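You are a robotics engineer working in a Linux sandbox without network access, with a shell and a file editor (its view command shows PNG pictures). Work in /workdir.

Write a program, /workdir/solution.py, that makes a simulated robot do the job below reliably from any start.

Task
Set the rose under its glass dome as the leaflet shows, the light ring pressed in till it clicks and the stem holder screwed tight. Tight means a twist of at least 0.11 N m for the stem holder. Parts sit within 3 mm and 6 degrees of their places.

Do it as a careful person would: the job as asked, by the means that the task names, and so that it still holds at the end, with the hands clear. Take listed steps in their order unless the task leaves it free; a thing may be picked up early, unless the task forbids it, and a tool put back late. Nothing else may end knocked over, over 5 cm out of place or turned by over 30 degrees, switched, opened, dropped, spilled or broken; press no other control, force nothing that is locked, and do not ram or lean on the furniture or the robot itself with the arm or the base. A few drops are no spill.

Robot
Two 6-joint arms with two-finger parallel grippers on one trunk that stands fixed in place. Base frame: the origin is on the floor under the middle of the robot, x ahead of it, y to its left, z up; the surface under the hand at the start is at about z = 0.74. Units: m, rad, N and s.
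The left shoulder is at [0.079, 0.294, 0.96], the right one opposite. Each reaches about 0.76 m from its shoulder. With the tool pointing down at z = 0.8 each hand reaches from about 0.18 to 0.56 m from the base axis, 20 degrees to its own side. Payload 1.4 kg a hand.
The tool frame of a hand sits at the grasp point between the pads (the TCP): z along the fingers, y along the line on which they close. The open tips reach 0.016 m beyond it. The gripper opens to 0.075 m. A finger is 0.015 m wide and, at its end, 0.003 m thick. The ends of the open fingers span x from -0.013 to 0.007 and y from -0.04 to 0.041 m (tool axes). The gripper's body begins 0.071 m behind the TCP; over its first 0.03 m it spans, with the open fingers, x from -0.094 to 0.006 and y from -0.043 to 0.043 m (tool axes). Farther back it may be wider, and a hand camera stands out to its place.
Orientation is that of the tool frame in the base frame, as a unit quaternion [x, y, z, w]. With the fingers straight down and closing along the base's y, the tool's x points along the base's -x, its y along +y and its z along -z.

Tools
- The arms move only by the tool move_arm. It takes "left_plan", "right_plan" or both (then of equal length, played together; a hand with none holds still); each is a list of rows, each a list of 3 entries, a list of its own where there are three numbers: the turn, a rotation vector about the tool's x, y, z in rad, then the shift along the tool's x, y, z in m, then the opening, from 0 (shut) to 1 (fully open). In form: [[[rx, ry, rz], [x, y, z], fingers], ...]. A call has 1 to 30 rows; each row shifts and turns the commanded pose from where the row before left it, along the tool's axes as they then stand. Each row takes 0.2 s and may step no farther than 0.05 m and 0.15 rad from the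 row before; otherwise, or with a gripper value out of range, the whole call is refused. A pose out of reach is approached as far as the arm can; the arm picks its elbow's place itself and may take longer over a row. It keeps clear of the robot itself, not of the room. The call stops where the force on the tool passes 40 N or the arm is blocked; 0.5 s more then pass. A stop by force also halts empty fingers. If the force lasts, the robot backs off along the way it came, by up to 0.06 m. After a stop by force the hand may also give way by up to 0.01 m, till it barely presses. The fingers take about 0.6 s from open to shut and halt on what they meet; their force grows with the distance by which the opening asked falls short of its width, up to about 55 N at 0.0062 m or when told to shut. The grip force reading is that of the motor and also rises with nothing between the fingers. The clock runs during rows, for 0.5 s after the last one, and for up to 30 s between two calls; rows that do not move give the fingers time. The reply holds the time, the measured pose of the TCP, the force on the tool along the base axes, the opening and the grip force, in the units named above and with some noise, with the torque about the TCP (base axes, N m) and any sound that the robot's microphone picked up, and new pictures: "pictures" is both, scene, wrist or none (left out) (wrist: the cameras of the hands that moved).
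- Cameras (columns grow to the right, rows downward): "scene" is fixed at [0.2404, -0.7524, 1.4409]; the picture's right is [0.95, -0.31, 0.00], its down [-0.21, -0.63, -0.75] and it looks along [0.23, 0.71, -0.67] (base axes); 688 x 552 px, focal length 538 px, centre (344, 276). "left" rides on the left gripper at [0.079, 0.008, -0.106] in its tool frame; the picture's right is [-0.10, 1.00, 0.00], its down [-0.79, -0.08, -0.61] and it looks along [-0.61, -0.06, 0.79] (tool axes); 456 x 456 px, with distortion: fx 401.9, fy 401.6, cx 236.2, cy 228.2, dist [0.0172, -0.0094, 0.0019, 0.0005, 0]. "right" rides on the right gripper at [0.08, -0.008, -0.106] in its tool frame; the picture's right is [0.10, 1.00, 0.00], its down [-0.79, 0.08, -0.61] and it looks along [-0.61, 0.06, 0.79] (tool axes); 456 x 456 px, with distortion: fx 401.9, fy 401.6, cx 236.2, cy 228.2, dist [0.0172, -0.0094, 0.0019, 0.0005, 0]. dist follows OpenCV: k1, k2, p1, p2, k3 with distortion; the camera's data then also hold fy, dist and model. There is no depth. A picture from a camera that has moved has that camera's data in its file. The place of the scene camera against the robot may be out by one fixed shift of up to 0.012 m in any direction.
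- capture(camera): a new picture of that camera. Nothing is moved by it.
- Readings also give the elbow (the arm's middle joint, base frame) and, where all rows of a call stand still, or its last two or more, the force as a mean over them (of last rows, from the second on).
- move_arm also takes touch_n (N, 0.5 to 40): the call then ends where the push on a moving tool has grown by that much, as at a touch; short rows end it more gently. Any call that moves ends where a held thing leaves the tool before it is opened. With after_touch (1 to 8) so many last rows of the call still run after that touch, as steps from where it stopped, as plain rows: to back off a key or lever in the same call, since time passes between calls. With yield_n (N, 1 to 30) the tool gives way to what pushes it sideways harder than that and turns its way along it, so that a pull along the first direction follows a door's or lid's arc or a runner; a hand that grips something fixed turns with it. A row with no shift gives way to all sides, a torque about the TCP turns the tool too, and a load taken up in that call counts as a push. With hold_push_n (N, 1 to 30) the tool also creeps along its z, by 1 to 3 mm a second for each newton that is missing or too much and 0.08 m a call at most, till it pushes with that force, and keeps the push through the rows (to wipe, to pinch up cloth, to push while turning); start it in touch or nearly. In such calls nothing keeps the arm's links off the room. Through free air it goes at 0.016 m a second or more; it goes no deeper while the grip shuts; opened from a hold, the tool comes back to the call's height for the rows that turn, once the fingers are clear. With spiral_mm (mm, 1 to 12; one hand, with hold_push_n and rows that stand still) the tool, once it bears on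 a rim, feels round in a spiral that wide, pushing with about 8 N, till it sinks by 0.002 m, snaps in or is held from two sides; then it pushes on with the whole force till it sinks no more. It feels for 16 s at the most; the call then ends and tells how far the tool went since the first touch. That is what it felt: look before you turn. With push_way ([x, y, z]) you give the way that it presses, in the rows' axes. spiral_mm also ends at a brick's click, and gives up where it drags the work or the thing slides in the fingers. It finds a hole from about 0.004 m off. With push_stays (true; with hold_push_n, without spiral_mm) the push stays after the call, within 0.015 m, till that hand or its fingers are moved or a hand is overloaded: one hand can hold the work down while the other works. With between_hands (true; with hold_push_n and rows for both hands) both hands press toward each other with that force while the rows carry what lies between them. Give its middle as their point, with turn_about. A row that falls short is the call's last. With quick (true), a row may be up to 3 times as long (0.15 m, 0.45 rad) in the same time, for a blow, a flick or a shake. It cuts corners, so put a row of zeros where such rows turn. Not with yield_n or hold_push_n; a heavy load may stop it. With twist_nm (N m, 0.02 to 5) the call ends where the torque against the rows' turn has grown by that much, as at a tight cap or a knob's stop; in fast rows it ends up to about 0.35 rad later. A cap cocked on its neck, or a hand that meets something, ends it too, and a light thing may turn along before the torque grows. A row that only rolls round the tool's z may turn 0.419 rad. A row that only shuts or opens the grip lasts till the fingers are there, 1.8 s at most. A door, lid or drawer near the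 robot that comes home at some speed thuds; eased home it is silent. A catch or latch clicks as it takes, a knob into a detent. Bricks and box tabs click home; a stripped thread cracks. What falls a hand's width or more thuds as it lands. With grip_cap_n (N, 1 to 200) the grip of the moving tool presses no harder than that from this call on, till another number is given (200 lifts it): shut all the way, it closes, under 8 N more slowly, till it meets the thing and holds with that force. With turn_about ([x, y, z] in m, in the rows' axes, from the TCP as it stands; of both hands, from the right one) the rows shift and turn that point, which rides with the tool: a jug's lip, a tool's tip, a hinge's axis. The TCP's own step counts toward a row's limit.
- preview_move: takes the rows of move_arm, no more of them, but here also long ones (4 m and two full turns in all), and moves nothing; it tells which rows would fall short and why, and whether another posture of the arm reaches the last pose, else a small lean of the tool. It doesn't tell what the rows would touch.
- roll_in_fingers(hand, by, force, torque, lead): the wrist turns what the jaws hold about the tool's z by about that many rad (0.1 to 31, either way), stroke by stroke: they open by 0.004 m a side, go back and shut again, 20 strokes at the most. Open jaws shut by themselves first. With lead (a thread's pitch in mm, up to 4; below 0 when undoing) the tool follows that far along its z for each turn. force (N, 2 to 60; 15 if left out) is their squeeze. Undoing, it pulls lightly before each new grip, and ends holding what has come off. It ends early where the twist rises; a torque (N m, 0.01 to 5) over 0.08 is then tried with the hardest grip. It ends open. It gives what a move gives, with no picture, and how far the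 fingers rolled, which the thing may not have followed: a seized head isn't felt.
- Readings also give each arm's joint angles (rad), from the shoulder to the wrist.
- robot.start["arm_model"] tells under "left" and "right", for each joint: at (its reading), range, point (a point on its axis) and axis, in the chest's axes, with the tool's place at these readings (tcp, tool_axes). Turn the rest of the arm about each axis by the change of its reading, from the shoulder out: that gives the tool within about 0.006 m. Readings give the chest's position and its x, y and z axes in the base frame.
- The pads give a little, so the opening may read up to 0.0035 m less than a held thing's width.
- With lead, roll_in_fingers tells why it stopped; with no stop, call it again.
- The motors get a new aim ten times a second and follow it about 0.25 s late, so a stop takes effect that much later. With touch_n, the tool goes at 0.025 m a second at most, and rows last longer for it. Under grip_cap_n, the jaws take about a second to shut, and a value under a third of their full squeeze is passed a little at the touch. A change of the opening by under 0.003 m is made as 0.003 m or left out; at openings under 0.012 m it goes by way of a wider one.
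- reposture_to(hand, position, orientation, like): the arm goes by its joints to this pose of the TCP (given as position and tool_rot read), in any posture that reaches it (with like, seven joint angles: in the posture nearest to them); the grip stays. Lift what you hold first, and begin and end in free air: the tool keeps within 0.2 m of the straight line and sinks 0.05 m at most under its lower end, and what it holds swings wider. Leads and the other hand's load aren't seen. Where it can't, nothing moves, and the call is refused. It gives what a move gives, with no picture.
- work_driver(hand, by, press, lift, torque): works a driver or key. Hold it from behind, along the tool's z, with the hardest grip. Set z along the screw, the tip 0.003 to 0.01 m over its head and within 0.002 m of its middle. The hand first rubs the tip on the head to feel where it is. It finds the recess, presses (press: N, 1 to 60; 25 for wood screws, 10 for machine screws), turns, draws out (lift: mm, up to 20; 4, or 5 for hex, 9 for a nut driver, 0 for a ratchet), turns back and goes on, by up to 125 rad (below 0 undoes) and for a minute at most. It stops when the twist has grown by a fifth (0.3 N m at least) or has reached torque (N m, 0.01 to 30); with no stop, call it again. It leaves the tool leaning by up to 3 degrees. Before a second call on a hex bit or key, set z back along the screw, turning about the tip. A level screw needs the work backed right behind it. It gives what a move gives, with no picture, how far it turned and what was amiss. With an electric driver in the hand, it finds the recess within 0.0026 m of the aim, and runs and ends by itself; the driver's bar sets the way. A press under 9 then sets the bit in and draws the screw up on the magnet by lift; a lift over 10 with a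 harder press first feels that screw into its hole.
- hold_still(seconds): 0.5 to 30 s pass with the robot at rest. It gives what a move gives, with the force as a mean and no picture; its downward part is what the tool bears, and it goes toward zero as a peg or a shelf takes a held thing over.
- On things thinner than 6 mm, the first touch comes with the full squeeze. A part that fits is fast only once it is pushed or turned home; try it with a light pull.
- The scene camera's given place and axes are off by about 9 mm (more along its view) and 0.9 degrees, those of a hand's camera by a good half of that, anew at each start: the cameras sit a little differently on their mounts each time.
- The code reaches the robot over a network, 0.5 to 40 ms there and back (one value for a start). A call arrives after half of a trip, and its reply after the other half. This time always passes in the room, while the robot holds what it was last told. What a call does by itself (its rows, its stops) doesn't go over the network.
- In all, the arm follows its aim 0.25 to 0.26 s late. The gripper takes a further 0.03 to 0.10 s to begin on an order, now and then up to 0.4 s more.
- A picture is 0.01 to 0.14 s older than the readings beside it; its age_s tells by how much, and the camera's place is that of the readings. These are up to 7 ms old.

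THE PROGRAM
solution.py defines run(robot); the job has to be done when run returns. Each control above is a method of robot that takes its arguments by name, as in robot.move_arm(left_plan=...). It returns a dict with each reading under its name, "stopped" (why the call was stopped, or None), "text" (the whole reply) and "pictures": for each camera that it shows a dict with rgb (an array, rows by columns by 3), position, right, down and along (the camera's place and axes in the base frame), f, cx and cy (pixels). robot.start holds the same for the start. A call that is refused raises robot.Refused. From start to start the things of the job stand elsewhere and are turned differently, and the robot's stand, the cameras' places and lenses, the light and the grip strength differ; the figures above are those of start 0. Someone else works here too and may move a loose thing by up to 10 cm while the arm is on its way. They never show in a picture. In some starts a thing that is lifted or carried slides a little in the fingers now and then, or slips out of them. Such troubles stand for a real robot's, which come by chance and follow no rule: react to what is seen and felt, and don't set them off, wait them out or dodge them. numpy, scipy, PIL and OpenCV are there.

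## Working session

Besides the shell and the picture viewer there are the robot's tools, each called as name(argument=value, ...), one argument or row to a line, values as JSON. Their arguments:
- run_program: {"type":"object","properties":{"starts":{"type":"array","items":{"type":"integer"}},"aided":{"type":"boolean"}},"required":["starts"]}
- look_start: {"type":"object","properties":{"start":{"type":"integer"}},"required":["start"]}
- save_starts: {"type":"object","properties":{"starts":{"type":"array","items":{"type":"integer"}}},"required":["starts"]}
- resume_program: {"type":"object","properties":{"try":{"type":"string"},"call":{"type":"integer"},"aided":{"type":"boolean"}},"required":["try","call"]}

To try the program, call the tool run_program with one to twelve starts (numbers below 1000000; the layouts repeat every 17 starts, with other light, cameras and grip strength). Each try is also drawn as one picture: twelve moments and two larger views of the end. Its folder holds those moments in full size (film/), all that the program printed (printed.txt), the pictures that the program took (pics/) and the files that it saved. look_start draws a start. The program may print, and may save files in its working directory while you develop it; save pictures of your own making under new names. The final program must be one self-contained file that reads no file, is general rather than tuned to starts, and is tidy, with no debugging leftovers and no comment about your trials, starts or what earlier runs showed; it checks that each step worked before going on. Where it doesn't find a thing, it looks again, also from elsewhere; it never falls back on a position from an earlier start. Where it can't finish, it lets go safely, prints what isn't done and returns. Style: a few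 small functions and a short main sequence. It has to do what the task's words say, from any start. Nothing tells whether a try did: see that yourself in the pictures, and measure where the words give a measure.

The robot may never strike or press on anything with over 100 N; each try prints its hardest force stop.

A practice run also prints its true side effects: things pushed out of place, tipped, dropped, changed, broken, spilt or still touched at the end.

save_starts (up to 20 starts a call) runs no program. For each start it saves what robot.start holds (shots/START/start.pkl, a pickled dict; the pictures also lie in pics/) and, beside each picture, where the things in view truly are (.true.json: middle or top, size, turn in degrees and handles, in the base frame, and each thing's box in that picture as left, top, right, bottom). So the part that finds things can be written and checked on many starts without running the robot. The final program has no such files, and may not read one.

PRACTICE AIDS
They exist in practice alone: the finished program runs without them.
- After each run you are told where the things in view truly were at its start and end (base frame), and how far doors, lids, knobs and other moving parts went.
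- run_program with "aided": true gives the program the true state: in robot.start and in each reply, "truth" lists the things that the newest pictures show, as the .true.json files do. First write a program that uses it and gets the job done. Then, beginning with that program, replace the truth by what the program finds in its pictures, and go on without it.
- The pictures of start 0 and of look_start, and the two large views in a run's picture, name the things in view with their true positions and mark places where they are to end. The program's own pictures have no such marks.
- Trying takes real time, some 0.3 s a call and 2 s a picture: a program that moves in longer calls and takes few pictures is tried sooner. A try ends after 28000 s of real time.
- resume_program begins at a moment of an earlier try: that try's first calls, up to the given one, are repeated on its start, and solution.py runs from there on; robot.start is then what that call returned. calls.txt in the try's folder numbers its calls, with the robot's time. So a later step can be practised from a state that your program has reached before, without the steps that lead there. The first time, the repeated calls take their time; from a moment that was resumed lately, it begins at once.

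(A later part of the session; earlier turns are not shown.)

```bash
cd /workdir && cat src/j_build.py src/k_main.py; cat build.sh dev/full.py strip.py
```

```text
# ---------------------------------------------------------------- building on the plinth

def sight_plinth(bench, view):
    """Fit the plinth in a view, with the ring and the holder once they are in and as long as they are plain to see."""
    plinth, things = bench.plinth, bench.things
    marks = [things[name] for name in ("ring", "holder") if sits(bench, things[name])][:1 if things["sprig"].carrier is plinth else 2]
    built = [(material, apply(mark.offset, corners)) for mark in marks for material, corners in mark.shape]
    hiding = [solid for thing in bench.known(*marks, things["dome"]) if thing.carrier for solid in thing.solids()
              if thing.name != "moss" or len(marks) < 2]
    fit = measure([view], plinth, plinth.pose, (4, 4, 2, 0.3, 0.3, 3), built, hiding)
    note("plinth", view, fit, plinth.pose)
    return fit.pose if fit.count * fit.share > 22 else None


def sight_round(bench, part, hand, wanted):
    """So many views of a part on or over the plinth, each set right by the plinth that it shows.

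    The first is the hand's own; the other hand's camera looks from where it is, then goes round for more.
    """
    plinth, views, eyes = bench.plinth, [], []
    for k, looker in enumerate([hand] + [hand.other] * 4):
        if k > 1 or k == 1 and is_parked(looker):
            target = (apply(part.pose, (0, 0, 0.01)) + apply(plinth.pose, (0, 0, 0.03))) / 2
            with suppress(Trouble):
                bench.travel(looker, bench.viewpoint(looker, target, 0.27 if part.name == "dome" else 0.22, eyes, 0.55))
        view = looker.look()
        seen = sight_plinth(bench, view)
        if seen is not None and looker is hand:
            plinth.place.spot = seen
        if seen is not None and (looker is not hand or part.name != "rose"):  # its own camera can't see the stem
            view.pose = plinth.pose @ inv(seen) @ view.pose
            views.append(view)
        if looker is not hand or views:
            eyes.append(view.pose[:3, 3])
        if len(views) == wanted:
            return views
    plinth.forget()
    bench.study(view)
    raise Trouble("the plinth is not where it was seen")


def refit(part, views):
    """Measure how a part lies in the fingers or on the plinth; tells whether the views show it."""
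    def best(guesses, spread):
        return max((measure(views, part, guess, spread) for guess in guesses), key=lambda fit: fit.count * fit.share)

    held = isinstance(part.carrier, Hand)
    tilt = 2 if held or part.name == "rose" else 0.05
    fit = best([at(*depth * views[0].pose[:3, 2]) @ part.pose for depth in (0, -0.005, 0.005)],
               (3, 3, 3, tilt, tilt, 8 if part.name in SOFT else 0.4))
    if fit.share < 0.45 and not held:
        steps = np.random.default_rng(0).normal(size=(30, 6)) * (0.008, 0.008, 0.005, 0.1, 0.1, 0.2)
        astray = best([part.pose @ nudge(step) for step in steps], (6, 6, 6, 10, 10, 15))
        fit = astray if astray.count * astray.share > 2 * fit.count * fit.share else fit
    for view in views: note(part.name + " part", view, fit, part.pose)
    shown = fit.count >= 25 and fit.count * fit.share >= 12
    if shown:
        part.offset = inv(part.carrier.pose) @ fit.pose
    return shown


def sight_part(bench, part, hand, wanted=2):
    """Measure a part against the plinth; gives the views."""
    views = sight_round(bench, part, hand, wanted)
    if not refit(part, views):
        if part.carrier is bench.plinth:
            part.forget()
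        raise Trouble(f"the {part.name} is not where it should be")
    return views


def tool_over(bench, part, goal, height):
    """The tool's pose at which the part that it holds is so high over a goal on the plinth."""
    return at(z=height) @ bench.plinth.pose @ goal @ inv(part.offset)


def line_up(bench, part, goal, height):
    """Work off the arm's sideways play, which the readings miss, if the hand's camera sees the plinth."""
    hand = part.carrier
    hand.lower(tool_over(bench, part, goal, height))
    for _ in range(8):
        view = hand.look()
        seen, across = sight_plinth(bench, view), view.pose[:3, 0] * (1, 1, 0)
        if seen is None:
            return
        shift = across * (across @ apply(seen - bench.plinth.pose, (0, 0, 0.05)))
        bench.plinth.place.spot = at(*shift) @ bench.plinth.place.spot
        miss = (tool_over(bench, part, goal, height) - hand.pose)[:3, 3]
        log("line", miss * 1e3)
        if norm(miss[:2]) < 0.0007:
            return
        hand.shift(0.7 * miss)


def start_by_sight(bench, part, goal):
    """Start a part into its seat whose light grip gives no feel; tells whether it is seen to be in."""
    hand, handling = part.carrier, HANDLING[part.name]
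    hand.lower(tool_over(bench, part, goal, handling.entry - 0.002), handling.push, 0.002)
    for side in (1, 1, -1, -1, -1, -1, 1, 1) if handling.gap else ():
        hand.shift(0.0015 * side * hand.pose[:3, 1] - (0, 0, 0.0004))
    hand.lower(tool_over(bench, part, goal, handling.entry - 0.008), handling.push, 1)
    review_hold(hand)
    sight_part(bench, part, hand)
    miss = (part.pose - bench.plinth.pose @ goal)[:3, 3]
    log("started", mm(inv(bench.plinth.pose @ goal) @ part.pose), true_rel(part.name))
    started = miss[2] < handling.entry - 0.0035 and norm(miss[:2]) < 0.0045
    if started:
        hand.slide(at(*miss) @ tool_over(bench, part, goal, 0), within=0.002)
    return started


def push_home(bench, part, goal):
    """Lower a part into its seat; tells whether it got there."""
    hand, handling = part.carrier, HANDLING[part.name]
    left = hand.lower(tool_over(bench, part, goal, 0), handling.push, handling.entry)
    if 0.003 < left < handling.entry - 0.005:
        left = hand.lower(tool_over(bench, part, goal, 0), handling.push, 1)
    log("down", mm(inv(bench.plinth.pose @ goal) @ part.pose), hand.force, true_rel(part.name))
    return left < max(handling.proud + 0.0035, handling.entry / 3)


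PROBES = np.array([(0, 0), (1.5, 0), (-0.8, 1.3), (-0.8, -1.3), (0.9, 1.6), (-1.8, 0), (0.9, -1.6)]) / 1000


def seat(bench, part, goal):
    """Line up what a hand holds and lower it to a pose on the plinth; where it catches, try a little aside."""
    hand, handling, light = part.carrier, HANDLING[part.name], part.name in ("sprig", "rose")
    bench.park(hand.other)
    bench.travel(hand, hand.solve(tool_over(bench, part, goal, handling.lift))[0])
    review_hold(hand)
    hand.slide(tool_over(bench, part, goal, handling.lift), within=0.002)
    for height in handling.stages:
        hand.lower(tool_over(bench, part, goal, height))
        hand.play([])
        sight_part(bench, part, hand)
        log("miss", mm(inv(bench.plinth.pose @ goal) @ part.pose), true_rel(part.name))
        hand.settle(tool_over(bench, part, goal, height), 0.002)
    for x, y in PROBES * (0.4 if light else 1):
        aside = at(x, y) @ goal
        line_up(bench, part, aside, handling.entry + 0.004)
        if (not light or start_by_sight(bench, part, aside)) and push_home(bench, part, aside):
            return
        hand.slide(at(z=handling.entry + 0.008 - (part.pose - bench.plinth.pose @ goal)[2, 3]) @ hand.pose, within=0.002)
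        hand.settle(tool_over(bench, part, goal, handling.entry + 0.008), 0.002)
    raise Trouble(f"the {part.name} did not go in")


def leave(bench, part, offset):
    """Count what a hand holds as part of the plinth."""
    part.carrier.load = None
    part.carrier, part.offset = bench.plinth, offset


def sits(bench, part, proud=0.0, askew=4):
    """Whether a part is in its seat, or at most so far above it."""
    if part.carrier is not bench.plinth:
        return False
    miss = min(inv(HANDLING[part.name].seat @ HANDLING[part.name].turns) @ part.offset, key=lambda T: -T[0, 0])
    return (norm(miss[:2, 3]) < 0.0025 and miss[2, 3] < proud + 0.002 and lean(miss) < radians(6)
            and abs(heading(miss[:3, 0])) < radians(askew if len(HANDLING[part.name].turns) < 3 else 8))


def clicked(hand):
    return any(word in str(hand.heard) for word in ("snap", "click"))


def press_ring(bench, hand):
    """Push the ring home with the two fingertips; if it does not click, take it out again."""
    ring, tool = bench.things["ring"], pose(hand.pose[:3, :3], (0, 0, 0))
    tips = apply(tool, FINGERTIP)
    weights = np.exp(-(tips[:, 2] - tips[:, 2].min()) / 0.001)
    touch = at(*apply(bench.plinth.pose, (0, 0, 0.038)) - (*weights @ tips[:, :2] / weights.sum(), tips[:, 2].min())) @ tool
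    hand.open(0.046)
    hand.settle(at(z=0.02) @ touch, 0.002)
    hand.lower(at(z=0.003) @ touch)
    while not clicked(hand) and hand.force[2] < 34 and hand.pose[2, 3] > touch[2, 3] - 0.012:
        hand.shift(np.r_[0.2 * (touch - hand.pose)[:2, 3], -0.001])
        trace(hand, touch, 0.001)
    log("press", hand.heard, hand.force, (hand.pose - touch)[:3, 3] * 1e3)
    hand.slide(at(z=0.03) @ touch, within=0.004)
    if not clicked(hand):
        sight_part(bench, ring, hand)
        bring(bench, ring, ring.pose[None])
        raise Trouble("the ring did not click")
    ring.offset = HANDLING["ring"].seat


def stroke(bench, hand):
    """The longest clockwise run of turns through which a hand can take the holder on its stud."""
    holder, handling = bench.things["holder"], HANDLING["holder"]
    axis = at(*(bench.plinth.pose @ handling.seat)[:3, 3])
    free = np.tile(ease(hand, holder, axis, FLANGE_GRIP, bench.obstacles(holder)) > 0.1, 2)
    run = max(np.split(np.arange(len(free)), np.flatnonzero(np.diff(free)) + 1), key=lambda run: free[run].sum())
    if free[run].sum() < 5:
        raise Trouble("no room to turn the holder")
    return radians(15 * run[::-1])


def twist(hand, centre, angles, idle):
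    """Turn what the fingers hold clockwise about an upright axis; tells whether it has come tight.

    `idle` gathers the torques that are read while it runs freely.
    """
    def step(angle):
        nonlocal tool
        last, tool = tool, at(*centre) @ rz(angle) @ at(*-centre) @ tool
        hand.advance(last, at(*0.5 * (last - hand.pose)[:2, 3]) @ tool)
        return hand.reply[hand.name + "_wrist_torque"][2]

    tool = hand.pose
    for angle in np.diff(angles):
        idle.append(step(angle))
        if idle[-1] > np.median(idle) + 0.13:
            more = [step(-0.04) for _ in range(3)]
            log("rise", idle[-1], more, np.median(idle))
            if np.mean(more) > np.median(idle) + 0.16:
                return True
    return False


def screw_holder(bench, hand):
    """Screw the holder down by its flange, stroke by stroke, until the twist rises."""
    holder, angles, idle = bench.things["holder"], stroke(bench, hand), [0.03] * 5
    for _ in range(int(40 / np.ptp(angles)) + 2):
        now = heading((hand.pose @ inv(FLANGE_GRIP.pose))[:3, 0])
        now += 2 * np.pi * np.round((angles.mean() - now) / (2 * np.pi))
        hand.open(FLANGE_GRIP.opening)
        hand.follow(hand.solve(at(*holder.pose[:3, 3] + (0, 0, 0.012)) @ rz(np.linspace(now, angles[0], 10)) @ FLANGE_GRIP.pose)[0])
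        sight_part(bench, holder, hand, 1)
        hand.lower(at(*holder.pose[:3, 3]) @ rz(angles[0]) @ FLANGE_GRIP.pose)
        hand.shut(40)
        if not sits(bench, holder, 0.001):
            hand.lower(at(z=-0.006) @ hand.pose, 3, 1)
        tight = twist(hand, holder.pose[:3, 3], angles, idle)
        log("stroke", np.round(np.array(idle[-len(angles) + 1:]) * 100).astype(int), mm(holder.offset)[:3], true_rel("holder"))
        if tight:
            hand.open(FLANGE_GRIP.opening)
            hand.rise(0.035)
            bench.study(hand.look())
            sight_part(bench, holder, hand, 1)
            return
    raise Trouble("the holder does not come tight")


def place(bench, part):
    """Fetch a part and put it into its seat; the holder is given its first turns."""
    goal = inv(bench.plinth.pose) @ bring(bench, part, bench.plinth.pose[None] @ HANDLING[part.name].seat)
    hand = part.fitter = part.carrier
    hand.heard.clear()
    if part.name == "holder":
        angles = stroke(bench, hand)
        seat(bench, part, inv(bench.plinth.pose) @ at(*(bench.plinth.pose @ goal)[:3, 3]) @ rz(angles[0]))
        leave(bench, part, at(*apply(inv(bench.plinth.pose), part.pose[:3, 3])))
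        bench.park(hand.other)
        twist(hand, part.pose[:3, 3], angles, [0.03] * 5)
    else:
        seat(bench, part, goal)
        leave(bench, part, goal)
        hand.open(part.grip.opening)
        hand.rise(0.03)


def install(bench, part):
    """Put a part in its seat, make it fast and check it; what covers the seat is taken off first."""
    bench.find(bench.plinth)
    if not part.carrier:
        bench.confirm(bench.things["dome"])  # the one thing that is tall enough to be in the arms' way
    for later in (bench.things[name] for name in ORDER[:ORDER.index(part.name):-1]):
        if later.carrier is bench.plinth:
            later.done = False
            bring(bench, later, later.pose[None])
            put_aside(bench, later)
    if not sits(bench, part, HANDLING[part.name].proud):
        place(bench, part)
    if part.name == "ring":
        press_ring(bench, part.fitter)
    elif part.name == "holder":
        screw_holder(bench, part.fitter)
    else:
        views, sprig = sight_part(bench, part, part.fitter), bench.things["sprig"]
        if part.name == "rose" and refit(sprig, views):
            sprig.done = sits(bench, sprig, askew=5.5)
            log("sprig again", mm(sprig.offset), sprig.done, true_rel("sprig"))
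    part.done = sits(bench, part)
    log("SAT", part.name, mm(inv(HANDLING[part.name].seat) @ part.offset), part.done, true_rel(part.name))
    if not part.done:
        raise Trouble(f"the {part.name} does not sit right")


def move_plinth(bench, plinth):
    """Stand the plinth where the hands can reach all its seats."""
    for name in ["plinth"] + ORDER:
        bench.find(bench.things[name])
    if not plinth.carrier:
        bench.confirm(bench.things["dome"])
    sites = choose_site(bench)
    if np.abs(inv(plinth.pose) @ sites - np.eye(4)).max((1, 2)).min() > 0.01 or plinth.carrier:
        set_down(bench, plinth, bring(bench, plinth, sites))


def back_off(bench):
    """After a step that went wrong: see what the hands still hold, and lift them clear."""
    for hand in bench.hands:
        with suppress(Trouble):
            if hand.load:
                check_hold(hand)
        with suppress(Trouble):
            if not hand.load:
                hand.open(max(hand.width + 0.012, 0.04))
            if hand.load or least_gap(hand, hand.q, bench.obstacles()) < 0.02:
                hand.rise(0.03)


def persist(bench, step, thing):
    """Try a step until it has worked; if it keeps failing, with a fresh grip."""
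    for attempt in range(8):
        try:
            for hand in bench.hands:
                if hand.load and (hand.load is not thing or attempt % 3 == 2):
                    put_aside(bench, hand.load)
            return step(bench, thing)
        except Trouble as trouble:
            print(f"Trying again: {trouble}")
            log("AGAIN", trouble)
            back_off(bench)
    raise Trouble(f"the {thing.name} could not be put in its place")


def clear_away(bench):
    """End with empty hands, clear of the work."""
    for hand in bench.hands:
        with suppress(Trouble):
            if hand.load:
                put_aside(bench, hand.load)
        with suppress(Trouble):
            bench.park(hand)



def run(robot):
    bench = Bench(robot)
    parts = [bench.things[name] for name in ORDER]
    try:
        persist(bench, lambda bench, plinth: bench.survey(), bench.plinth)
        persist(bench, move_plinth, bench.plinth)
        for _ in range(2 * len(parts)):
            if not all(part.done for part in parts):
                persist(bench, install, next(part for part in parts if not part.done))
    except (Trouble, robot.Refused) as trouble:
        print(f"Giving up: {trouble}")
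    finally:
        clear_away(bench)
    undone = [part.name for part in parts if not part.done]
    print("Not done: " + ", ".join(undone) if undone else "The rose stands under its dome.")
#!/bin/sh
# usage: build.sh [dev main]  -> solution.py (no argument: the final program)
cd /workdir
if [ -n "$1" ]; then cat src/*.py dev/hook.py "$1" > solution.py; else python strip.py; fi
python -m py_compile solution.py


_run, _persist = run, persist
def persist(bench, step, thing):
    SPY[0].bench = bench
    _persist(bench, step, thing)
    if step.__name__ == "<lambda>": report(bench)
    freeze(bench, "survey" if step.__name__ == "<lambda>" else thing.name)
_find = Bench.find
def find(self, thing):
    try: _find(self, thing)
    except Trouble as e:
        SPY[0].futile = SPY[0].__dict__.get("futile", 0) + 1; log("FUTILE", e, true_rel(thing.name) if thing.name in ORDER else "")
        raise RuntimeError("futile search")
Bench.find = find
def run(robot):
    robot = SPY[0] = Spy(robot); robot.Refused = robot.r.Refused
    try: _run(robot)
    except Exception: log("Error", traceback.format_exc()[-500:].replace("\n", "|"))
    robot.capture(camera="scene"); log("END", *[f"{n}={true_rel(n)}" for n in ORDER])
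"""Build the final program: the sources without the logging lines."""
import glob, re
s = "".join(open(f).read() for f in sorted(glob.glob("/workdir/src/*.py")))
s = re.sub(r"^ *(for view in views: )?(log|note|note_grip|trace)\(.*\n", "", s, flags=re.M)
s = s.replace("        self.drawn = strained(x)\n", "")
s = s.replace("fit.pose, fit.drawn = fit.pose @ inv(frame) @ guess, fit.drawn @ inv(frame) @ shaped", "fit.pose = fit.pose @ inv(frame) @ guess")
s = re.sub(r"\n+(# -{20,}|def |class )", r"\n\n\n\1", s)
assert not re.search(r"\b(drawn|true_rel|SPY)\b", s)
open("/workdir/solution.py", "w").write(s)
```

```bash
cd /workdir && cat dev/hook.py dev/off.py dev/show.py sub.py s r t tmp/q6.py; ls runs | tail -20; ls runs/049_start9 | head -30; nproc
```

```text
# ================================================================ DEV ONLY
import pickle, time, os, sys, traceback
np.set_printoptions(precision=2, suppress=True, linewidth=200)
_log = open("log.txt", "a")
_print = print
def print(*a, **k):
    if "file" in k: _print(*a, **k)
    elif not str(a[0]).startswith("Trying"): log("TROUBLE" if "rose stands" not in a[0] else "DONE", *a)
TRUE = dict(plinth='marble plinth', dome='glass dome', ring='light ring', moss='moss cushion', sprig='leaf sprig', rose='rose head', holder='stem holder', plate='name plate')
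class Spy:
    """Counts calls, remembers truth."""
    def __init__(s, robot, n=0):
        s.r, s.n, s.start, s.truth = robot, n, robot.start, {}
        s.take(robot.start)
    def take(s, o):
        for t in o.get("truth") or []: s.truth[t["name"]] = t
        s.clock = o.get("clock", getattr(s, "clock", 0))
    def __getattr__(s, k):
        f = getattr(s.r, k)
        def g(**a):
            s.n += 1
            o = f(**a); s.take(o); s.last = o
            if k != "capture":
                extra = {x: o[x] for x in o if "sound" in x or "heard" in x}
                if o.get("stopped") or extra or "short" in o["text"]: log("!!", k, o.get("stopped"), extra, [l[:160] for l in o["text"].split("\n") if "short" in l])
            return o
        return g
SPY = [None]
def log(*a):
    print(f"[{SPY[0].n} {SPY[0].clock:.0f}s]", *a, file=_log, flush=True)
def mm(T):
    v = step_of(T); return np.r_[v[:3] * 1e3, np.degrees(v[3:])].round(1)
def keep(view, tag, **more):
    o = view.hand.other
    pickle.dump(dict(name=view.hand.name, q=view.q, width=view.width, trim=view.hand.trim.copy(), pose=view.pose, other=(o.q, o.width), other_trim=o.trim.copy(),
                     picture=SPY[0].last["pictures"][view.hand.name], truth=dict(SPY[0].truth), **more), open(f"{tag}.pkl", "wb"))
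_look = Hand.look
def look(self):
    v = _look(self); v.n = SPY[0].n; keep(v, f"v{v.n:04d}"); return v
Hand.look = look
def freeze(bench, tag):
    """Pickle the bench as plain state (classes by name)."""
    class P(pickle.Pickler):
        def persistent_id(s, o):
            if isinstance(o, Spy): return "robot"
            if isinstance(o, type) and globals().get(o.__name__) is o: return o.__name__
    with open(f"{tag}.bench", "wb") as f: P(f).dump((bench, SPY[0].n, SPY[0].truth))
    log("frozen", tag)
def thaw(path, robot):
    class U(pickle.Unpickler):
        def persistent_load(s, k): return robot if k == "robot" else globals()[k]
    with open(path, "rb") as f: bench, n, truth = U(f).load()
    if robot is not None: robot.n, robot.truth = n, truth
    for name, new in make_things().items():
        old = bench.things[name]
        for p in old.places: p.rest = new.rests[[r is p.rest for r in old.rests].index(True)]
        old.__dict__.update({k: v for k, v in new.__dict__.items() if k not in old.__dict__ or k in ("shape", "rests", "stand", "corners", "radius", "height")})
    for h in bench.hands: h.__dict__.setdefault('heard', [])
    return bench
def report(bench):
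    T = SPY[0].truth; line = ""
    for n, th in bench.things.items():
        if not th.known: line += f" {n}:NONE"; continue
        t = T.get(TRUE.get(n, n)); c = apply(th.pose, (0, 0, {"rose": .0425, "holder": .017}.get(n, 0)))
        line += f" {n[:6]}:" + ("%d,%d" % tuple(((c[:2] - t["centre"][:2]) * 1e3).round()) if t else "?")
        if th.places: line += "(%d/%d)" % (th.place.belief, sorted([0] + [p.belief for p in th.places])[-2])
    log(line)
def note(what, view, fit, guess):
    d = np.r_[(fit.pose[:3, 3] - guess[:3, 3]) * 1e3, mm(fit.pose @ inv(guess))[3:]].round(1)
    log(f"  v{view.n} {view.hand.name[0]} {what}: {d} n={fit.count} s={fit.share:.2f} w={fit.whole:.2f}")
    pickle.dump((fit.drawn, view.pose), open(f"f{view.n:04d}_{what.split()[0]}.pkl", "wb"))
def note_grip(hand):
    log("  grip", hand.load.name, "w %.1f" % (hand.width * 1e3), "F", hand.reply[hand.name + "_gripper_force"], "off", mm(hand.load.offset @ hand.load.grip.pose))
_trace = open("trace.txt", "a")
def trace(hand, T, step):
    print(SPY[0].n, "%.1f" % (step * 1e3), ((hand.pose[:3, 3] - T[:3, 3]) * 1e3).round(1), mm(hand.pose @ inv(T))[3:], np.array(hand.reply.get(hand.name + "_mean force", hand.force)).round(1), file=_trace, flush=True)
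def true_rel(name):
    """Truth of a part in the plinth's frame."""
    T = SPY[0].truth
    if TRUE[name] not in T: return None
    p, t = T["marble plinth"], T[TRUE[name]]
    c = apply(inv(at(*p["centre"][:2], TABLE) @ rz(radians(p["yaw"]))), np.array(t["centre"])) * 1e3
    return "T:%.0f,%.0f y%d t%s z%d-%d" % (c[0], c[1], (t["yaw"] - p["yaw"]) % 360, t.get("tilt"), *np.round((np.array(t.get("foot_top_z", [0, 0])) - TABLE) * 1e3))
def begin(robot, runs, tag):
    """The frozen bench that belongs to the moment at which a try was resumed."""
    robot = SPY[0] = Spy(robot); s = os.getcwd().split("start")[-1]
    bench = thaw(f"/workdir/runs/{runs}_start{s}/{tag}.bench", robot)
    for p in bench.things["plate"].places:
        if p.spot[:2, 1] @ backwards(bench.top) < 0: p.spot = p.spot @ rz(np.pi)
    return bench

def steps(bench, names):
    try:
        for name in names:
            persist(bench, move_plinth if name == "plinth" else install, bench.things[name]); freeze(bench, name)
    except Trouble as e: log("TROUBLE", e)
    except Exception: log(traceback.format_exc())
"""Offline helpers: exec the sources, rebuild kept views."""
import sys,glob,pickle,time; sys.path.insert(0,'/workdir')
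exec(''.join(open(f).read() for f in sorted(glob.glob('/workdir/src/*.py'))))
from tools import load,truth,save,sheet,zoom
np.set_printoptions(precision=2,suppress=True,linewidth=180)
class FakeRobot:
    def __init__(s,start=0): s.start=load(start%17)
def pair(r):
    H={n:Hand(r,n) for n in('left','right')}; H['left'].other,H['right'].other=H['right'],H['left']; return H
def kept(path,hands=None,trim=True):
    o=pickle.load(open(path,'rb'))
    hands=hands or pair(FakeRobot()); h=hands[o['name']]
    h.other.q,h.other.width=o.get('other',(np.array([.6*h.other.side,-.3,.4,-.1,0,0]),.075))
    if trim and 'other_trim' in o: h.other.trim=o['other_trim'].copy()
    h.q,h.width=o['q'],o['width']
    if trim: h.trim=o['trim'].copy()
    v=View(h,o['picture']); v.raw=o['picture']['rgb']; v.truth=o['truth']; v.o=o
    return v
def mm(T):
    v=step_of(T); return np.r_[v[:3]*1e3,np.degrees(v[3:])]
def crop(v,centre,half,k,draw=(),flip=True):
    """Zoomed crop round a world point; draw: list of (pixels, colour)."""
    c=np.round(v.project(np.array(centre,float))).astype(int) if len(centre)==3 else np.array(centre)
    M=np.array([[k,0,-(c[0]-half)*k],[0,k,-(c[1]-half)*k]],float)
    im=cv2.warpAffine(v.raw,M,(int(2*half*k),int(2*half*k)),flags=cv2.INTER_CUBIC)
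    for uv,col in draw:
        for p in np.atleast_2d(uv)@M[:,:2].T+M[:,2]:
            if np.abs(p).max()<5000: cv2.circle(im,(int(round(p[0])),int(round(p[1]))),1,col,-1 if k>3 else 0)
    return np.ascontiguousarray(im[::-1,::-1]) if flip else im
def overlay(v,T,shape,reach=3):
    pts,n,tg,ok,_=match_shape(v,T,shape,reach); uv=v.project(apply(T,pts))
    return [(uv[ok],(0,255,255)),(uv[~ok],(255,0,255))]
def survey(s,run='007'):
    d=f'/workdir/runs/{run}_start{s}'; T,start=pickle.load(open(d+'/truth.pkl','rb')); trims,place=pickle.load(open(d+'/trim.pkl','rb'))
    r=FakeRobot(); r.start=start; hands=pair(r)
    for n in hands: hands[n].trim=trims[n]
    fs=[f for p in ('sl','cl','sr','cr') for f in sorted(glob.glob(d+f'/{p}[0-9].pkl'))]
    return [kept(f,hands,False) for f in fs],T,np.r_[np.array(place[:2])-T['marble plinth']['centre'][:2],0]
def best_views(vs,P,n=3):
    """Views that show the points clear of the fingers, nearest first."""
    out=[]
    for v in vs:
        uv=v.project(P)
        if v.sees(uv).all(): out.append((norm(v.pose[:3,3]-P.mean(0)),v))
    return [v for d,v in sorted(out,key=lambda x:x[0])[:n]]
_h=open('/workdir/dev/hook.py').read()
exec(_h[_h.index('TRUE ='):_h.index('SPY = [None]')]); exec(_h[_h.index('def thaw'):_h.index('def report')])
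def views_of(run,bench=None,last=9999):
    """All kept views of a run; with a bench, under its trims."""
    fs=[f for f in sorted(glob.glob(f'/workdir/runs/{run}/v0*.pkl')+glob.glob(f'/workdir/runs/{run}/v[1-9]*.pkl')) if int(f[-8:-4])<=last]; out=[]
    for f in fs:
        H=pair(FakeRobot())
        if bench:
            for h in bench.hands: H[h.name].trim=h.trim
        v=kept(f,H,not bench); v.n=int(f[-8:-4]); out.append(v)
    return out
"""show.py run n[:what] ... -> tmp/a.png with the fitted outlines"""
exec(open('/workdir/dev/off.py').read())
run=sys.argv[1]; ims=[]; things=make_things(); args=sys.argv[2:]; half,k,cols=120,1.4,4
if args[0].startswith('@'): half,k,cols=eval(args.pop(0)[1:])
for a in args:
    n,*what=a.split(':'); v=kept(f'/workdir/runs/{run}/v{int(n):04d}.pkl'); draw=[]; c=(228,228)
    for w in what:
        bare=w.endswith('-'); w=w.rstrip('-')
        T,v.pose=pickle.load(open(f'/workdir/runs/{run}/f{int(n):04d}_{w}.pkl','rb'))
        if not bare: draw+=overlay(v,T,things[w].shape)
        c=np.round(v.project(apply(T,things[w].corners.mean(0)))).astype(int)
    ims.append(crop(v,c,half if what else 228,k if what else k*half/228,draw))
save('/workdir/tmp/a.png',sheet(ims,cols))
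def sub(path, old, new):
    path='/workdir/'+path; s=open(path).read(); assert s.count(old)==1,(path,old,s.count(old)); open(path,'w').write(s.replace(old,new))
def between(path, a, b, new):
    path='/workdir/'+path; s=open(path).read(); i=s.index(a); j=s.index(b,i) if b else len(s); open(path,'w').write(s[:i]+new+s[j:])
#!/bin/sh
# usage: ./s run  -> overview of all starts
for d in /workdir/runs/$1*; do echo "== $(basename $d)"; grep -a "AGAIN\|TROUBLE\|END\|Error\|!!\|File " $d/log.txt | grep -av "'snap'\|!! move_arm stopped" | sed 's/array//g; s/np.float64//g; s/[][(),'"'"']//g; s/T://g; s/; the commanded.*//; s/stopped in row [0-9]* //' | tr -s ' ' | cut -c1-${2:-210} | awk '{k=$0; sub(/^[0-9]+ [0-9]+s /,"",k); if(k!=p)print; p=k}'; done
#!/bin/sh
# usage: ./r RUN_startS from to [width] -> compact log lines between two call numbers
sed 's/array//g; s/np.float64//g; s/[][(),'"'"']//g; s/\. / /g; s/; the commanded.*//' /workdir/runs/$1/log.txt | tr -s ' ' | awk -v a=$2 -v b=$3 '$1>=a && $1<=b && !/^[0-9]+ [0-9]+s !! move_arm stopped/ {$2=""; print}' | cut -c1-${4:-130}
#!/bin/sh
awk -v a=$2 -v b=$3 '$1>=a && $1<=b' /workdir/runs/$1/trace.txt | sed 's/[][]//g' | tr -s ' '
exec(open('/workdir/dev/off.py').read())
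def simulate(b):
    out=[]; pl=b.things['plate']
    if pl.place.spot[:2,1]@backwards(b.top)<0: pl.place.spot=pl.place.spot@rz(np.pi)
    for n in ['plinth']+ORDER:
        th=b.things[n]; t0=time.time(); txt=n[:3]+':'
        if not th.known: out.append(txt+'unknown'); continue
        try:
            goals=choose_site(b) if n=='plinth' else b.plinth.pose[None]@HANDLING[n].seat
            for k in range(5):
                m=plan(b,th,goals)
                if not m:
                    txt+='DRAG,'; h=min(b.hands,key=lambda h:norm(shoulder(h.side)-th.pose[:3,3])); w=(shoulder(h.side)-th.pose[:3,3])[:2]; th.place.spot=at(*.07*w/norm(w))@th.place.spot; continue
                h,g,src,land,fin=m; e=ease(h,th,src,g,b.obstacles(th))[0]
                txt+='%s%d(%d)'%(h.name[0],HANDLING[n].grips.index(g),e*10)
                if fin and n!='plinth': th.carrier,th.offset=b.plinth,inv(b.plinth.pose)@land; break
                rest=min(th.rests,key=lambda r:abs(lean(r[0])-lean(land)))
                if n=='holder' and lean(land)<1: rest=th.rests[1]
                th.places=[Place(at(*apply(land,inv(rest[0])[:3,3]))@rz(heading(land[:3,2] if rest[0][2,2]<.5 else land[:3,0])),rest,100)]
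                if fin: txt+='%.2f,%.2f'%tuple(land[:2,3]); break
        except Trouble as e: txt+=str(e)
        out.append(txt)
    return out
for p in sys.argv[1:]:
    t=time.time(); print(p.split('/')[-2][4:],*simulate(thaw(p,None)),'%.0fs'%(time.time()-t),flush=True)
044_start1
045_start1
046_start1
047_start1
048_start1
048_start4
048_start5
048_start6
049_start10
049_start11
049_start12
049_start13
049_start14
049_start15
049_start16
049_start22
049_start23
049_start7
049_start8
049_start9
calls.txt
dome.bench
f0090_plinth.pkl
f0105_plinth.pkl
f0126_plinth.pkl
f0164_ring.pkl
f0184_ring.pkl
f0188_plinth.pkl
f0188_ring.pkl
f0191_plinth.pkl
f0191_ring.pkl
f0211_plinth.pkl
f0213_plinth.pkl
f0215_plinth.pkl
f0217_plinth.pkl
f0273_moss.pkl
f0300_moss.pkl
f0305_moss.pkl
f0305_plinth.pkl
f0308_moss.pkl
f0308_plinth.pkl
f0320_plinth.pkl
f0349_moss.pkl
f0349_plinth.pkl
f0350_moss.pkl
f0350_plinth.pkl
f0363_holder.pkl
f0384_holder.pkl
f0409_holder.pkl
f0436_holder.pkl
2
```

View /workdir/tmp/a.png

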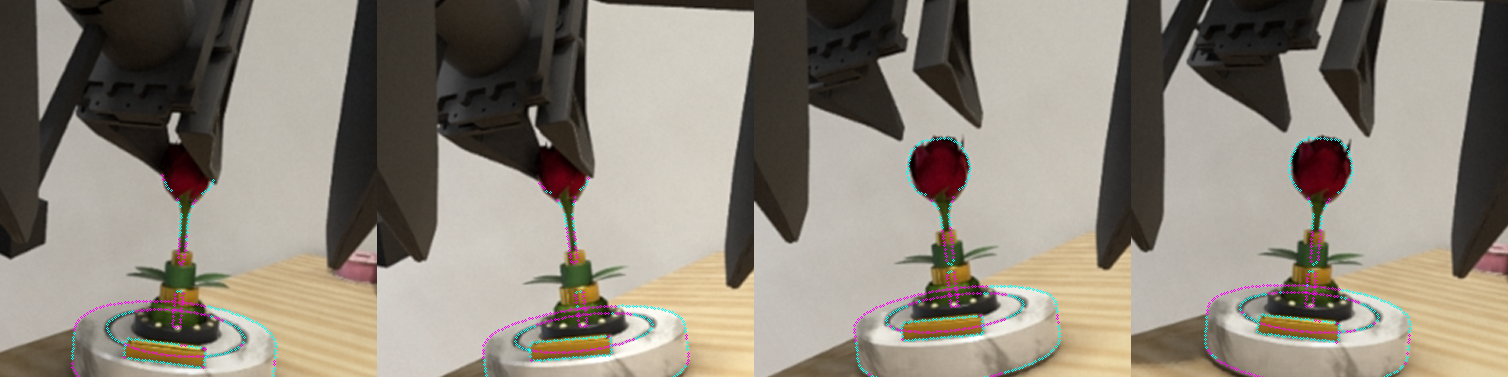

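```bash
cd /workdir && ./r 049_start10 820 1000 150; ./s 049 230
```

```text
824  v824 l rose in hand: -0.5 1.7 1 2.2 0.6 6.9 n=151 s=0.72 w=0.93
829  v829 l plinth: 0 0 0 0 0 0 n=0 s=0.00 w=0.00
833  v833 r plinth: -4.8 -2.4 -1.6 -0 -0.4 0.6 n=186 s=0.62 w=0.80
835  v835 r plinth: -4.1 -2.2 -1.7 0 -0.3 0.5 n=172 s=0.58 w=0.80
835  v833 r rose part: -2.1 1.4 2.1 0.1 -1.1 -0.7 n=68 s=0.75 w=0.58
835  v835 r rose part: -2.1 1.4 2.1 0.1 -1.1 -0.7 n=68 s=0.75 w=0.58
835  miss -0.5 3.1 39.4 -0.9 -1 -0.7 T:-3-2 y84 t2 z100-186
846  v846 l plinth: 0 0 0 0 0 0 n=0 s=0.00 w=0.00
857  v857 l rose in hand: 2.7 -0.6 -2.6 0.8 0.4 3.6 n=130 s=0.62 w=0.93
858  v858 l plinth: 0 0 0 0 0 0 n=0 s=0.00 w=0.00
859  v859 r plinth: -3.7 -1.7 -1.5 0 -0.3 0.4 n=163 s=0.55 w=0.80
861  v861 r plinth: -1.8 -2.6 -0.7 0.3 -0.4 -0.2 n=155 s=0.56 w=0.76
861  v859 r rose part: -3.6 -2.9 2 0.1 -0.7 0.9 n=48 s=0.52 w=0.59
861  v861 r rose part: -3.6 -2.9 2 0.1 -0.7 0.9 n=48 s=0.52 w=0.59
861  started -4.2 -0.7 13.6 0 -0.4 4.8 T:-0-2 y84 t1 z75-161
872  down -4.1 0.1 0.2 -0.2 -0.3 -0.1 -0.2 0.3 0.6 T:-0-2 y79 t2 z62-148
876  v876 l plinth: 0 0 0 0 0 0 n=0 s=0.00 w=0.00
877  v877 r plinth: -2.3 -2.4 -0.5 0.2 -0.4 0.1 n=147 s=0.54 w=0.76
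879  v879 r plinth: -2.8 -2.1 -0.2 0.2 -0.5 0.4 n=150 s=0.54 w=0.77
879  v877 r rose part: 0 -4.3 -0.6 -0.5 -0.2 -5.5 n=115 s=0.71 w=0.99
879  v879 r rose part: 0 -4.3 -0.6 -0.5 -0.2 -5.5 n=115 s=0.71 w=0.99
879  v877 r sprig part: -0.1 -3.2 -0.1 -0 -0 5.4 n=48 s=0.32 w=0.99
879  v879 r sprig part: -0.1 -3.2 -0.1 -0 -0 5.4 n=48 s=0.32 w=0.99
879  sprig again 0 -3.7 58.7 -0.1 -0 4.6 False T:-1-0 y179 t0 z59-74
879  SAT rose 1.3 -4 -0.6 -0.4 -0.1 69.5 False T:2-3 y80 t4 z60-149
879  AGAIN the rose does not sit right
883  plan rose right 7 62.0 0.32 0.33 True
897  v897 r plinth: 0 0 0 0 0 0 n=0 s=0.00 w=0.00
901  v901 l plinth: 0.7 2.5 -1.5 0.2 -0.2 -0.9 n=186 s=0.58 w=0.80
904  v904 l plinth: 0.4 1.6 -1.4 0.1 -0.3 -0.6 n=223 s=0.68 w=0.78
904  v901 l rose part: 1.5 2.7 0.1 2.5 -0 -3 n=123 s=0.73 w=0.96
904  v904 l rose part: 1.5 2.7 0.1 2.5 -0 -3 n=123 s=0.73 w=0.96
919  grip rose w 37.1 F 3.1 off 0.3 0 -0.3 -0 0.2 0.1
921  plan rose right 7 62.0 0.32 0.33 True
930  v930 r rose in hand: -3.7 0.3 0.1 1 1.6 -8.3 n=163 s=0.81 w=0.83
934  v934 r plinth: 0 0 0 0 0 0 n=0 s=0.00 w=0.00
938  v938 l plinth: 1 1.9 -1.7 0.2 -0.2 -0.9 n=191 s=0.59 w=0.81
941  v941 l plinth: 2.1 3.7 -2.2 0.3 -0.5 -0.2 n=206 s=0.53 w=0.81
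941  v938 l rose part: 1 -2.3 1.7 -3.6 1.4 -3.6 n=129 s=0.84 w=0.74
941  v941 l rose part: 1 -2.3 1.7 -3.6 1.4 -3.6 n=129 s=0.84 w=0.74
941  miss -1.7 -0.8 38.5 -0.9 3.9 -3.8 T:11 y80 t5 z97-186
954  v954 r plinth: 0 0 0 0 0 0 n=0 s=0.00 w=0.00
968  v968 r rose in hand: -1.6 0.1 -1.3 0.9 -0.5 10.4 n=151 s=0.76 w=0.83
969  v969 r plinth: 0 0 0 0 0 0 n=0 s=0.00 w=0.00
970  v970 l plinth: 2 3.4 -2.3 0.2 -0.4 -0.3 n=216 s=0.56 w=0.81
973  v973 l plinth: -3 -0.5 -1.5 -0.2 -0.1 -1.8 n=190 s=0.60 w=0.81
973  v970 l rose part: 2.2 -1.8 2.6 -1.6 1.1 5.2 n=89 s=0.74 w=0.63
973  v973 l rose part: 2.2 -1.8 2.6 -1.6 1.1 5.2 n=89 s=0.74 w=0.63
973  started -0.3 0.2 15 0.3 0.7 15.7 T:-01 y84 t1 z74-160
998  down 4.5 0.2 1.2 0.1 -1.1 -0.5 0 -2.3 3.1 T:02 y65 t5 z60-149
== 049_start10
103 226s AGAIN the plinth is not in the fingers
879 1150s AGAIN the rose does not sit right
1264 1601s END ring=-00 y128 t0 z24-37 moss=-00 y177 t0 z24-48 holder=-00 y304 t0 z48-82 sprig=-1-0 y179 t0 z59-74 rose=02 y65 t5 z60-149 dome=-01 y20 t0 z21-186 plate=-1-56 y0 t0 z29-56
== 049_start11
453 654s !! move_arm None {} left hand out of reach approached as far as the arm can: row 5 row 5: joint 6 at its end 1 is at the shoulder; short by 0.001 m and 0.07 rad
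453 654s AGAIN out of the left arms reach
457 660s !! move_arm None {} left hand out of reach approached as far as the arm can: row 2 row 2: joint 6 at its end 1 is at the shoulder; short by 0.001 m and 0.087 rad
457 660s AGAIN out of the left arms reach
461 666s !! move_arm None {} left hand out of reach approached as far as the arm can: row 2 row 2: joint 6 at its end 1 is at the shoulder; short by 0.002 m and 0.087 rad
461 666s AGAIN out of the left arms reach
465 671s !! move_arm None {} left hand out of reach approached as far as the arm can: row 2 row 2: joint 6 at its end 1 is at the shoulder; short by 0.002 m and 0.087 rad
465 671s AGAIN out of the left arms reach
469 677s !! move_arm None {} left hand out of reach approached as far as the arm can: row 2 row 2: joint 6 at its end 1 is at the shoulder; short by 0.001 m and 0.087 rad
469 677s AGAIN out of the left arms reach
473 682s !! move_arm None {} left hand out of reach approached as far as the arm can: row 2 row 2: joint 6 at its end 1 is at the shoulder; short by 0.001 m and 0.087 rad
473 682s AGAIN out of the left arms reach
477 688s !! move_arm None {} left hand out of reach approached as far as the arm can: row 2 row 2: joint 6 at its end 1 is at the shoulder; short by 0.001 m and 0.087 rad
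477 688s AGAIN out of the left arms reach
481 693s !! move_arm None {} left hand out of reach approached as far as the arm can: row 2 row 2: joint 6 at its end 1 is at the shoulder; short by 0.001 m and 0.087 rad
481 693s AGAIN out of the left arms reach
483 696s TROUBLE Giving up: the holder could not be put in its place
487 708s TROUBLE Not done: holder sprig rose dome plate
488 708s END ring=0-0 y334 t0 z24-37 moss=-0-1 y83 t0 z24-48 holder=0-0 y88 t0 z52-86 sprig=-127276 y269 t0 z0-15 rose=-218-128 y316 t90 z0-43 dome=18616 y295 t0 z0-165 plate=53-208 y359 t0 z12-39
== 049_start12
1240 1614s END ring=00 y113 t0 z24-37 moss=11 y306 t0 z24-48 holder=00 y359 t0 z48-82 sprig=11 y176 t0 z59-74 rose=11 y244 t0 z62-147 dome=00 y1 t0 z21-186 plate=1-56 y1 t0 z29-56
== 049_start13
266 410s AGAIN left hand: the held thing left the tool
833 1116s AGAIN the rose is not in the fingers
905 1263s AGAIN the rose is not where it should be
970 1357s AGAIN out of the left arms reach
975 1364s !! move_arm None {} left hand out of reach approached as far as the arm can: row 4 row 4: joint 4 at its end 1 is at the shoulder; short by 0.006 m and 0.0 rad
975 1364s AGAIN out of the left arms reach
979 1369s !! move_arm None {} left hand out of reach approached as far as the arm can: row 4 row 4: joint 4 at its end 1 is at the shoulder; short by 0.009 m and 0.0 rad
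979 1369s AGAIN out of the left arms reach
1023 1434s AGAIN the rose is not where it was seen
1069 1541s TROUBLE Giving up: the rose could not be put in its place
1072 1551s TROUBLE Not done: rose dome plate
1073 1551s END ring=00 y133 t0 z24-37 moss=00 y73 t0 z24-48 holder=00 y84 t0 z48-82 sprig=1-1 y179 t0 z59-74 rose=158-127 y44 t180 z0-85 dome=-181150 y58 t0 z0-165 plate=-37245 y113 t0 z12-39
== 049_start14
793 1111s AGAIN the rose is not where it was seen
1167 1501s AGAIN the dome did not go in
1387 1744s END ring=00 y278 t0 z24-37 moss=11 y103 t0 z24-48 holder=00 y93 t0 z48-82 sprig=-1-2 y1 t24 z63-104 rose=-0-3 y96 t5 z60-149 dome=-11 y237 t0 z21-186 plate=0-56 y0 t0 z29-56
== 049_start15
151 273s AGAIN the ring is not where it was seen
1187 1601s END ring=00 y89 t0 z24-37 moss=-10 y351 t0 z24-48 holder=00 y348 t0 z48-82 sprig=-11 y179 t0 z59-74 rose=-21 y32 t2 z61-148 dome=01 y261 t0 z21-186 plate=0-56 y0 t0 z29-56
== 049_start16
241 374s AGAIN the moss is not where it was seen
752 1030s AGAIN the sprig is not in the fingers
836 1177s AGAIN right hand: the held thing left the tool
1266 1710s END ring=00 y199 t0 z24-37 moss=0-1 y123 t0 z24-48 holder=00 y89 t0 z48-82 sprig=0-1 y358 t0 z59-74 rose=02 y111 t4 z60-149 dome=10 y318 t0 z21-186 plate=0-56 y0 t0 z29-56
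== 049_start22
785 1110s AGAIN the rose is not where it was seen
1119 1491s END ring=00 y134 t0 z24-37 moss=-0-1 y330 t0 z24-48 holder=00 y169 t0 z48-82 sprig=00 y181 t0 z59-74 rose=-0-1 y128 t0 z62-147 dome=00 y248 t0 z21-186 plate=0-57 y1 t0 z29-56
== 049_start23
267 448s AGAIN left hand: the held thing left the tool
352 693s Error ll| placebench part| ~~~~~^^^^^^^^^^^^^| File "solution.py" line 1713 in place| goal = invbench.plinth.pose @ bringbench part bench.plinth.poseNone @ HANDLINGpart.name.seat| ~~~~~^^^^^^^^^^^^^^^^^^^^^^^^^^^^^^^^^^^^
353 693s END ring=00 y61 t0 z24-37 moss=-5249 y316 t90 z-7-44 holder=-73238 y24 t105 z-6-28 sprig=104221 y233 t0 z0-15 rose=25373 y71 t90 z0-43 dome=362-136 y130 t0 z0-165 plate=176-245 y323 t0 z12-39
== 049_start7
163 292s AGAIN left hand: the held thing left the tool
814 1126s AGAIN the sprig does not sit right
1177 1560s AGAIN the plate is not in the fingers
1294 1665s AGAIN the plate does not sit right
1339 1738s AGAIN right hand: the held thing left the tool
1348 1754s AGAIN the plate is not where it was seen
1428 1991s Error ll| placebench part| ~~~~~^^^^^^^^^^^^^| File "solution.py" line 1713 in place| goal = invbench.plinth.pose @ bringbench part bench.plinth.poseNone @ HANDLINGpart.name.seat| ~~~~~^^^^^^^^^^^^^^^^^^^^^^^^^^^^^^^^^^
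1429 1991s END ring=00 y303 t0 z24-37 moss=-0-1 y155 t0 z24-48 holder=00 y246 t0 z48-82 sprig=-0-1 y181 t0 z59-74 rose=-1-2 y114 t4 z60-149 dome=01 y279 t0 z21-186 plate=-57-85 y7 t90 z0-3
== 049_start8
143 297s !! move_arm None {heard: thud thud} 
241 587s Error t in parts if not part.done| ~~~~~~~^^^^^^^^^^^^^^^^^^^^^^^^^^^^^^^^^^^^^^^^^^^^^^^^^^^^^^^^^^^^^^^| File "solution.py" line 1925 in persist| _persistbench step thing| ~~~~~~~~^^^^^^^^^^^^^^^^^^^^| File "solution.py
242 587s END ring=-1267 y283 t0 z0-13 moss=25478 y111 t0 z0-24 holder=-62539 y290 t105 z-6-28 sprig=-91310 y87 t0 z0-15 rose=-25182 y76 t90 z0-43 dome=303288 y228 t0 z0-165 plate=239181 y330 t0 z12-39
== 049_start9
90 219s AGAIN the plinth is not where it was seen
1081 1456s AGAIN no way to move the plate
1097 1478s TROUBLE Giving up: the plate could not be put in its place
1102 1495s TROUBLE Not done: plate
1103 1495s END ring=-00 y333 t0 z24-37 moss=-01 y106 t0 z24-48 holder=-00 y87 t0 z48-82 sprig=-00 y179 t0 z59-74 rose=21 y0 t5 z60-149 dome=-1-0 y240 t0 z21-186 plate=-163324 y100 t0 z12-39
```

```bash
cd /workdir && ./r 049_start11 395 460 150; echo; ./r 049_start9 76 130 150; ./r 049_start9 1060 1110 150; grep -a "frozen" runs/049_start9/log.txt
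```

```text
397  v397 l holder in hand: -0.1 -0.6 0.5 0.8 -0.2 -0.1 n=60 s=0.86 w=0.67
407  v407 l plinth: 3.6 0.8 0.9 -0.3 -0.3 -0.1 n=328 s=0.62 w=0.77
409  v409 r plinth: -2 -0 -6.5 0.2 0.1 0.6 n=215 s=0.62 w=0.85
409  v407 l holder part: -0.1 0.4 0.2 -0.4 -0.4 0 n=84 s=0.84 w=0.66
409  v409 r holder part: -0.1 0.4 0.2 -0.4 -0.4 0 n=84 s=0.84 w=0.66
409  miss -2.5 -3.9 21.1 0.1 0.4 0.3 T:-1-5 y181 t1 z70-104
416  v416 l plinth: -0.3 0.5 0.5 0.1 0 0.1 n=303 s=0.57 w=0.77
416  line 2.52 -2.33 -2.21
418  v418 l plinth: -1.2 0.6 -0.8 0.1 0 0.1 n=272 s=0.51 w=0.76
418  line -4.08 1.61 -4.55
420  v420 l plinth: 0.4 -0 0.5 -0.1 -0.1 -0.1 n=308 s=0.58 w=0.77
420  line 2.98 -2.31 1.9
422  v422 l plinth: -1.3 0.3 -1.1 0.1 -0 0 n=279 s=0.52 w=0.76
422  line -5.41 2.75 -2.72
424  v424 l plinth: 0.6 0.2 0.5 0 -0 -0 n=302 s=0.56 w=0.77
424  line 3.17 -2.45 3.4
426  v426 l plinth: -1.1 0.4 -0.9 0.2 -0 0 n=283 s=0.53 w=0.76
426  line -4 1.79 -2.62
428  v428 l plinth: 0.9 -0.1 0.6 -0 -0 -0.2 n=306 s=0.57 w=0.77
428  line 3.19 -2.21 2.6
430  v430 l plinth: -1.2 -0.3 -1 0.2 -0 -0.1 n=292 s=0.55 w=0.76
430  line -4.15 2.26 -3.22
444  down -1 0.2 1.7 -0.1 0.6 -0.1 3.1 -2.6 9.2 T:0-0 y180 t0 z52-86
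453  !! move_arm None {} left hand out of reach approached as far as the arm can: row 5 row 5: joint 6 at its end 1 is at the shoulder; short by 0.001
453  AGAIN out of the left arms reach
457  !! move_arm None {} left hand out of reach approached as far as the arm can: row 2 row 2: joint 6 at its end 1 is at the shoulder; short by 0.001
457  AGAIN out of the left arms reach

79  plinth:0-1300/0 dome:1-3300/0 ring:-1-2300/0 moss:0-1300/0 sprig:-10300/0 rose:-1-3300/0 holder:-1-2300/0 plate:0-3300/0 rose b:0-3300/0
79  frozen survey
83  plan plinth left 0 0.0 0.42 0.08 True
90  v90 l plinth: 0.9 -7.3 -0.7 -0 -0 0.5 n=10 s=0.02 w=0.82
90  AGAIN the plinth is not where it was seen
98  plan plinth left 25 0.0 0.42 0.06 True
105  v105 l plinth: 0.1 0.4 1.3 -0.4 0.6 0.2 n=265 s=0.66 w=0.70
121  grip plinth w 5.3 F 55.6 off -0.4 0 -1 -0.1 -0.4 0.1
124  plan plinth left 25 0.0 0.42 0.06 True
126  v126 l plinth in hand: -0.3 -0.1 0.1 0.1 -0.5 0.7 n=249 s=0.59 w=0.69
1070  down 0.6 0.9 0.4 0.2 0.4 0.1 -1.8 -0.5 0.2 T:-1-0 y240 t0 z21-187
1075  v1075 r plinth: 0 0 0 -0 -0 0 n=0 s=0.00 w=0.00
1076  v1076 l plinth: -1.6 1.3 -3.7 -0.2 0.3 0 n=163 s=0.52 w=0.80
1081  v1081 l plinth: 0.5 -0.2 -1.1 -0.4 -0 -0.3 n=209 s=0.57 w=0.79
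1081  v1076 l dome part: 0.5 0.9 -1 -0 0 0 n=351 s=0.68 w=1.00
1081  v1081 l dome part: 0.5 0.9 -1 -0 0 0 n=351 s=0.68 w=1.00
1081  SAT dome -0.1 -1 -1 0 0 -105 True T:-1-0 y240 t0 z21-186
1081  frozen dome
1081  AGAIN no way to move the plate
1083  AGAIN no way to move the plate
1085  AGAIN no way to move the plate
1087  AGAIN no way to move the plate
1089  AGAIN no way to move the plate
1091  AGAIN no way to move the plate
1093  AGAIN no way to move the plate
1095  AGAIN no way to move the plate
1097  TROUBLE Giving up: the plate could not be put in its place
1102  TROUBLE Not done: plate
1103  END ring=T:-00 y333 t0 z24-37 moss=T:-01 y106 t0 z24-48 holder=T:-00 y87 t0 z48-82 sprig=T:-00 y179 t0 z59-74 rose=T:21 y0 t5 z60-149 dome=T:-1-
[79 178s] frozen survey
[153 304s] frozen plinth
[262 420s] frozen ring
[350 516s] frozen moss
[711 1016s] frozen holder
[814 1127s] frozen sprig
[921 1272s] frozen rose
[1081 1456s] frozen dome
```

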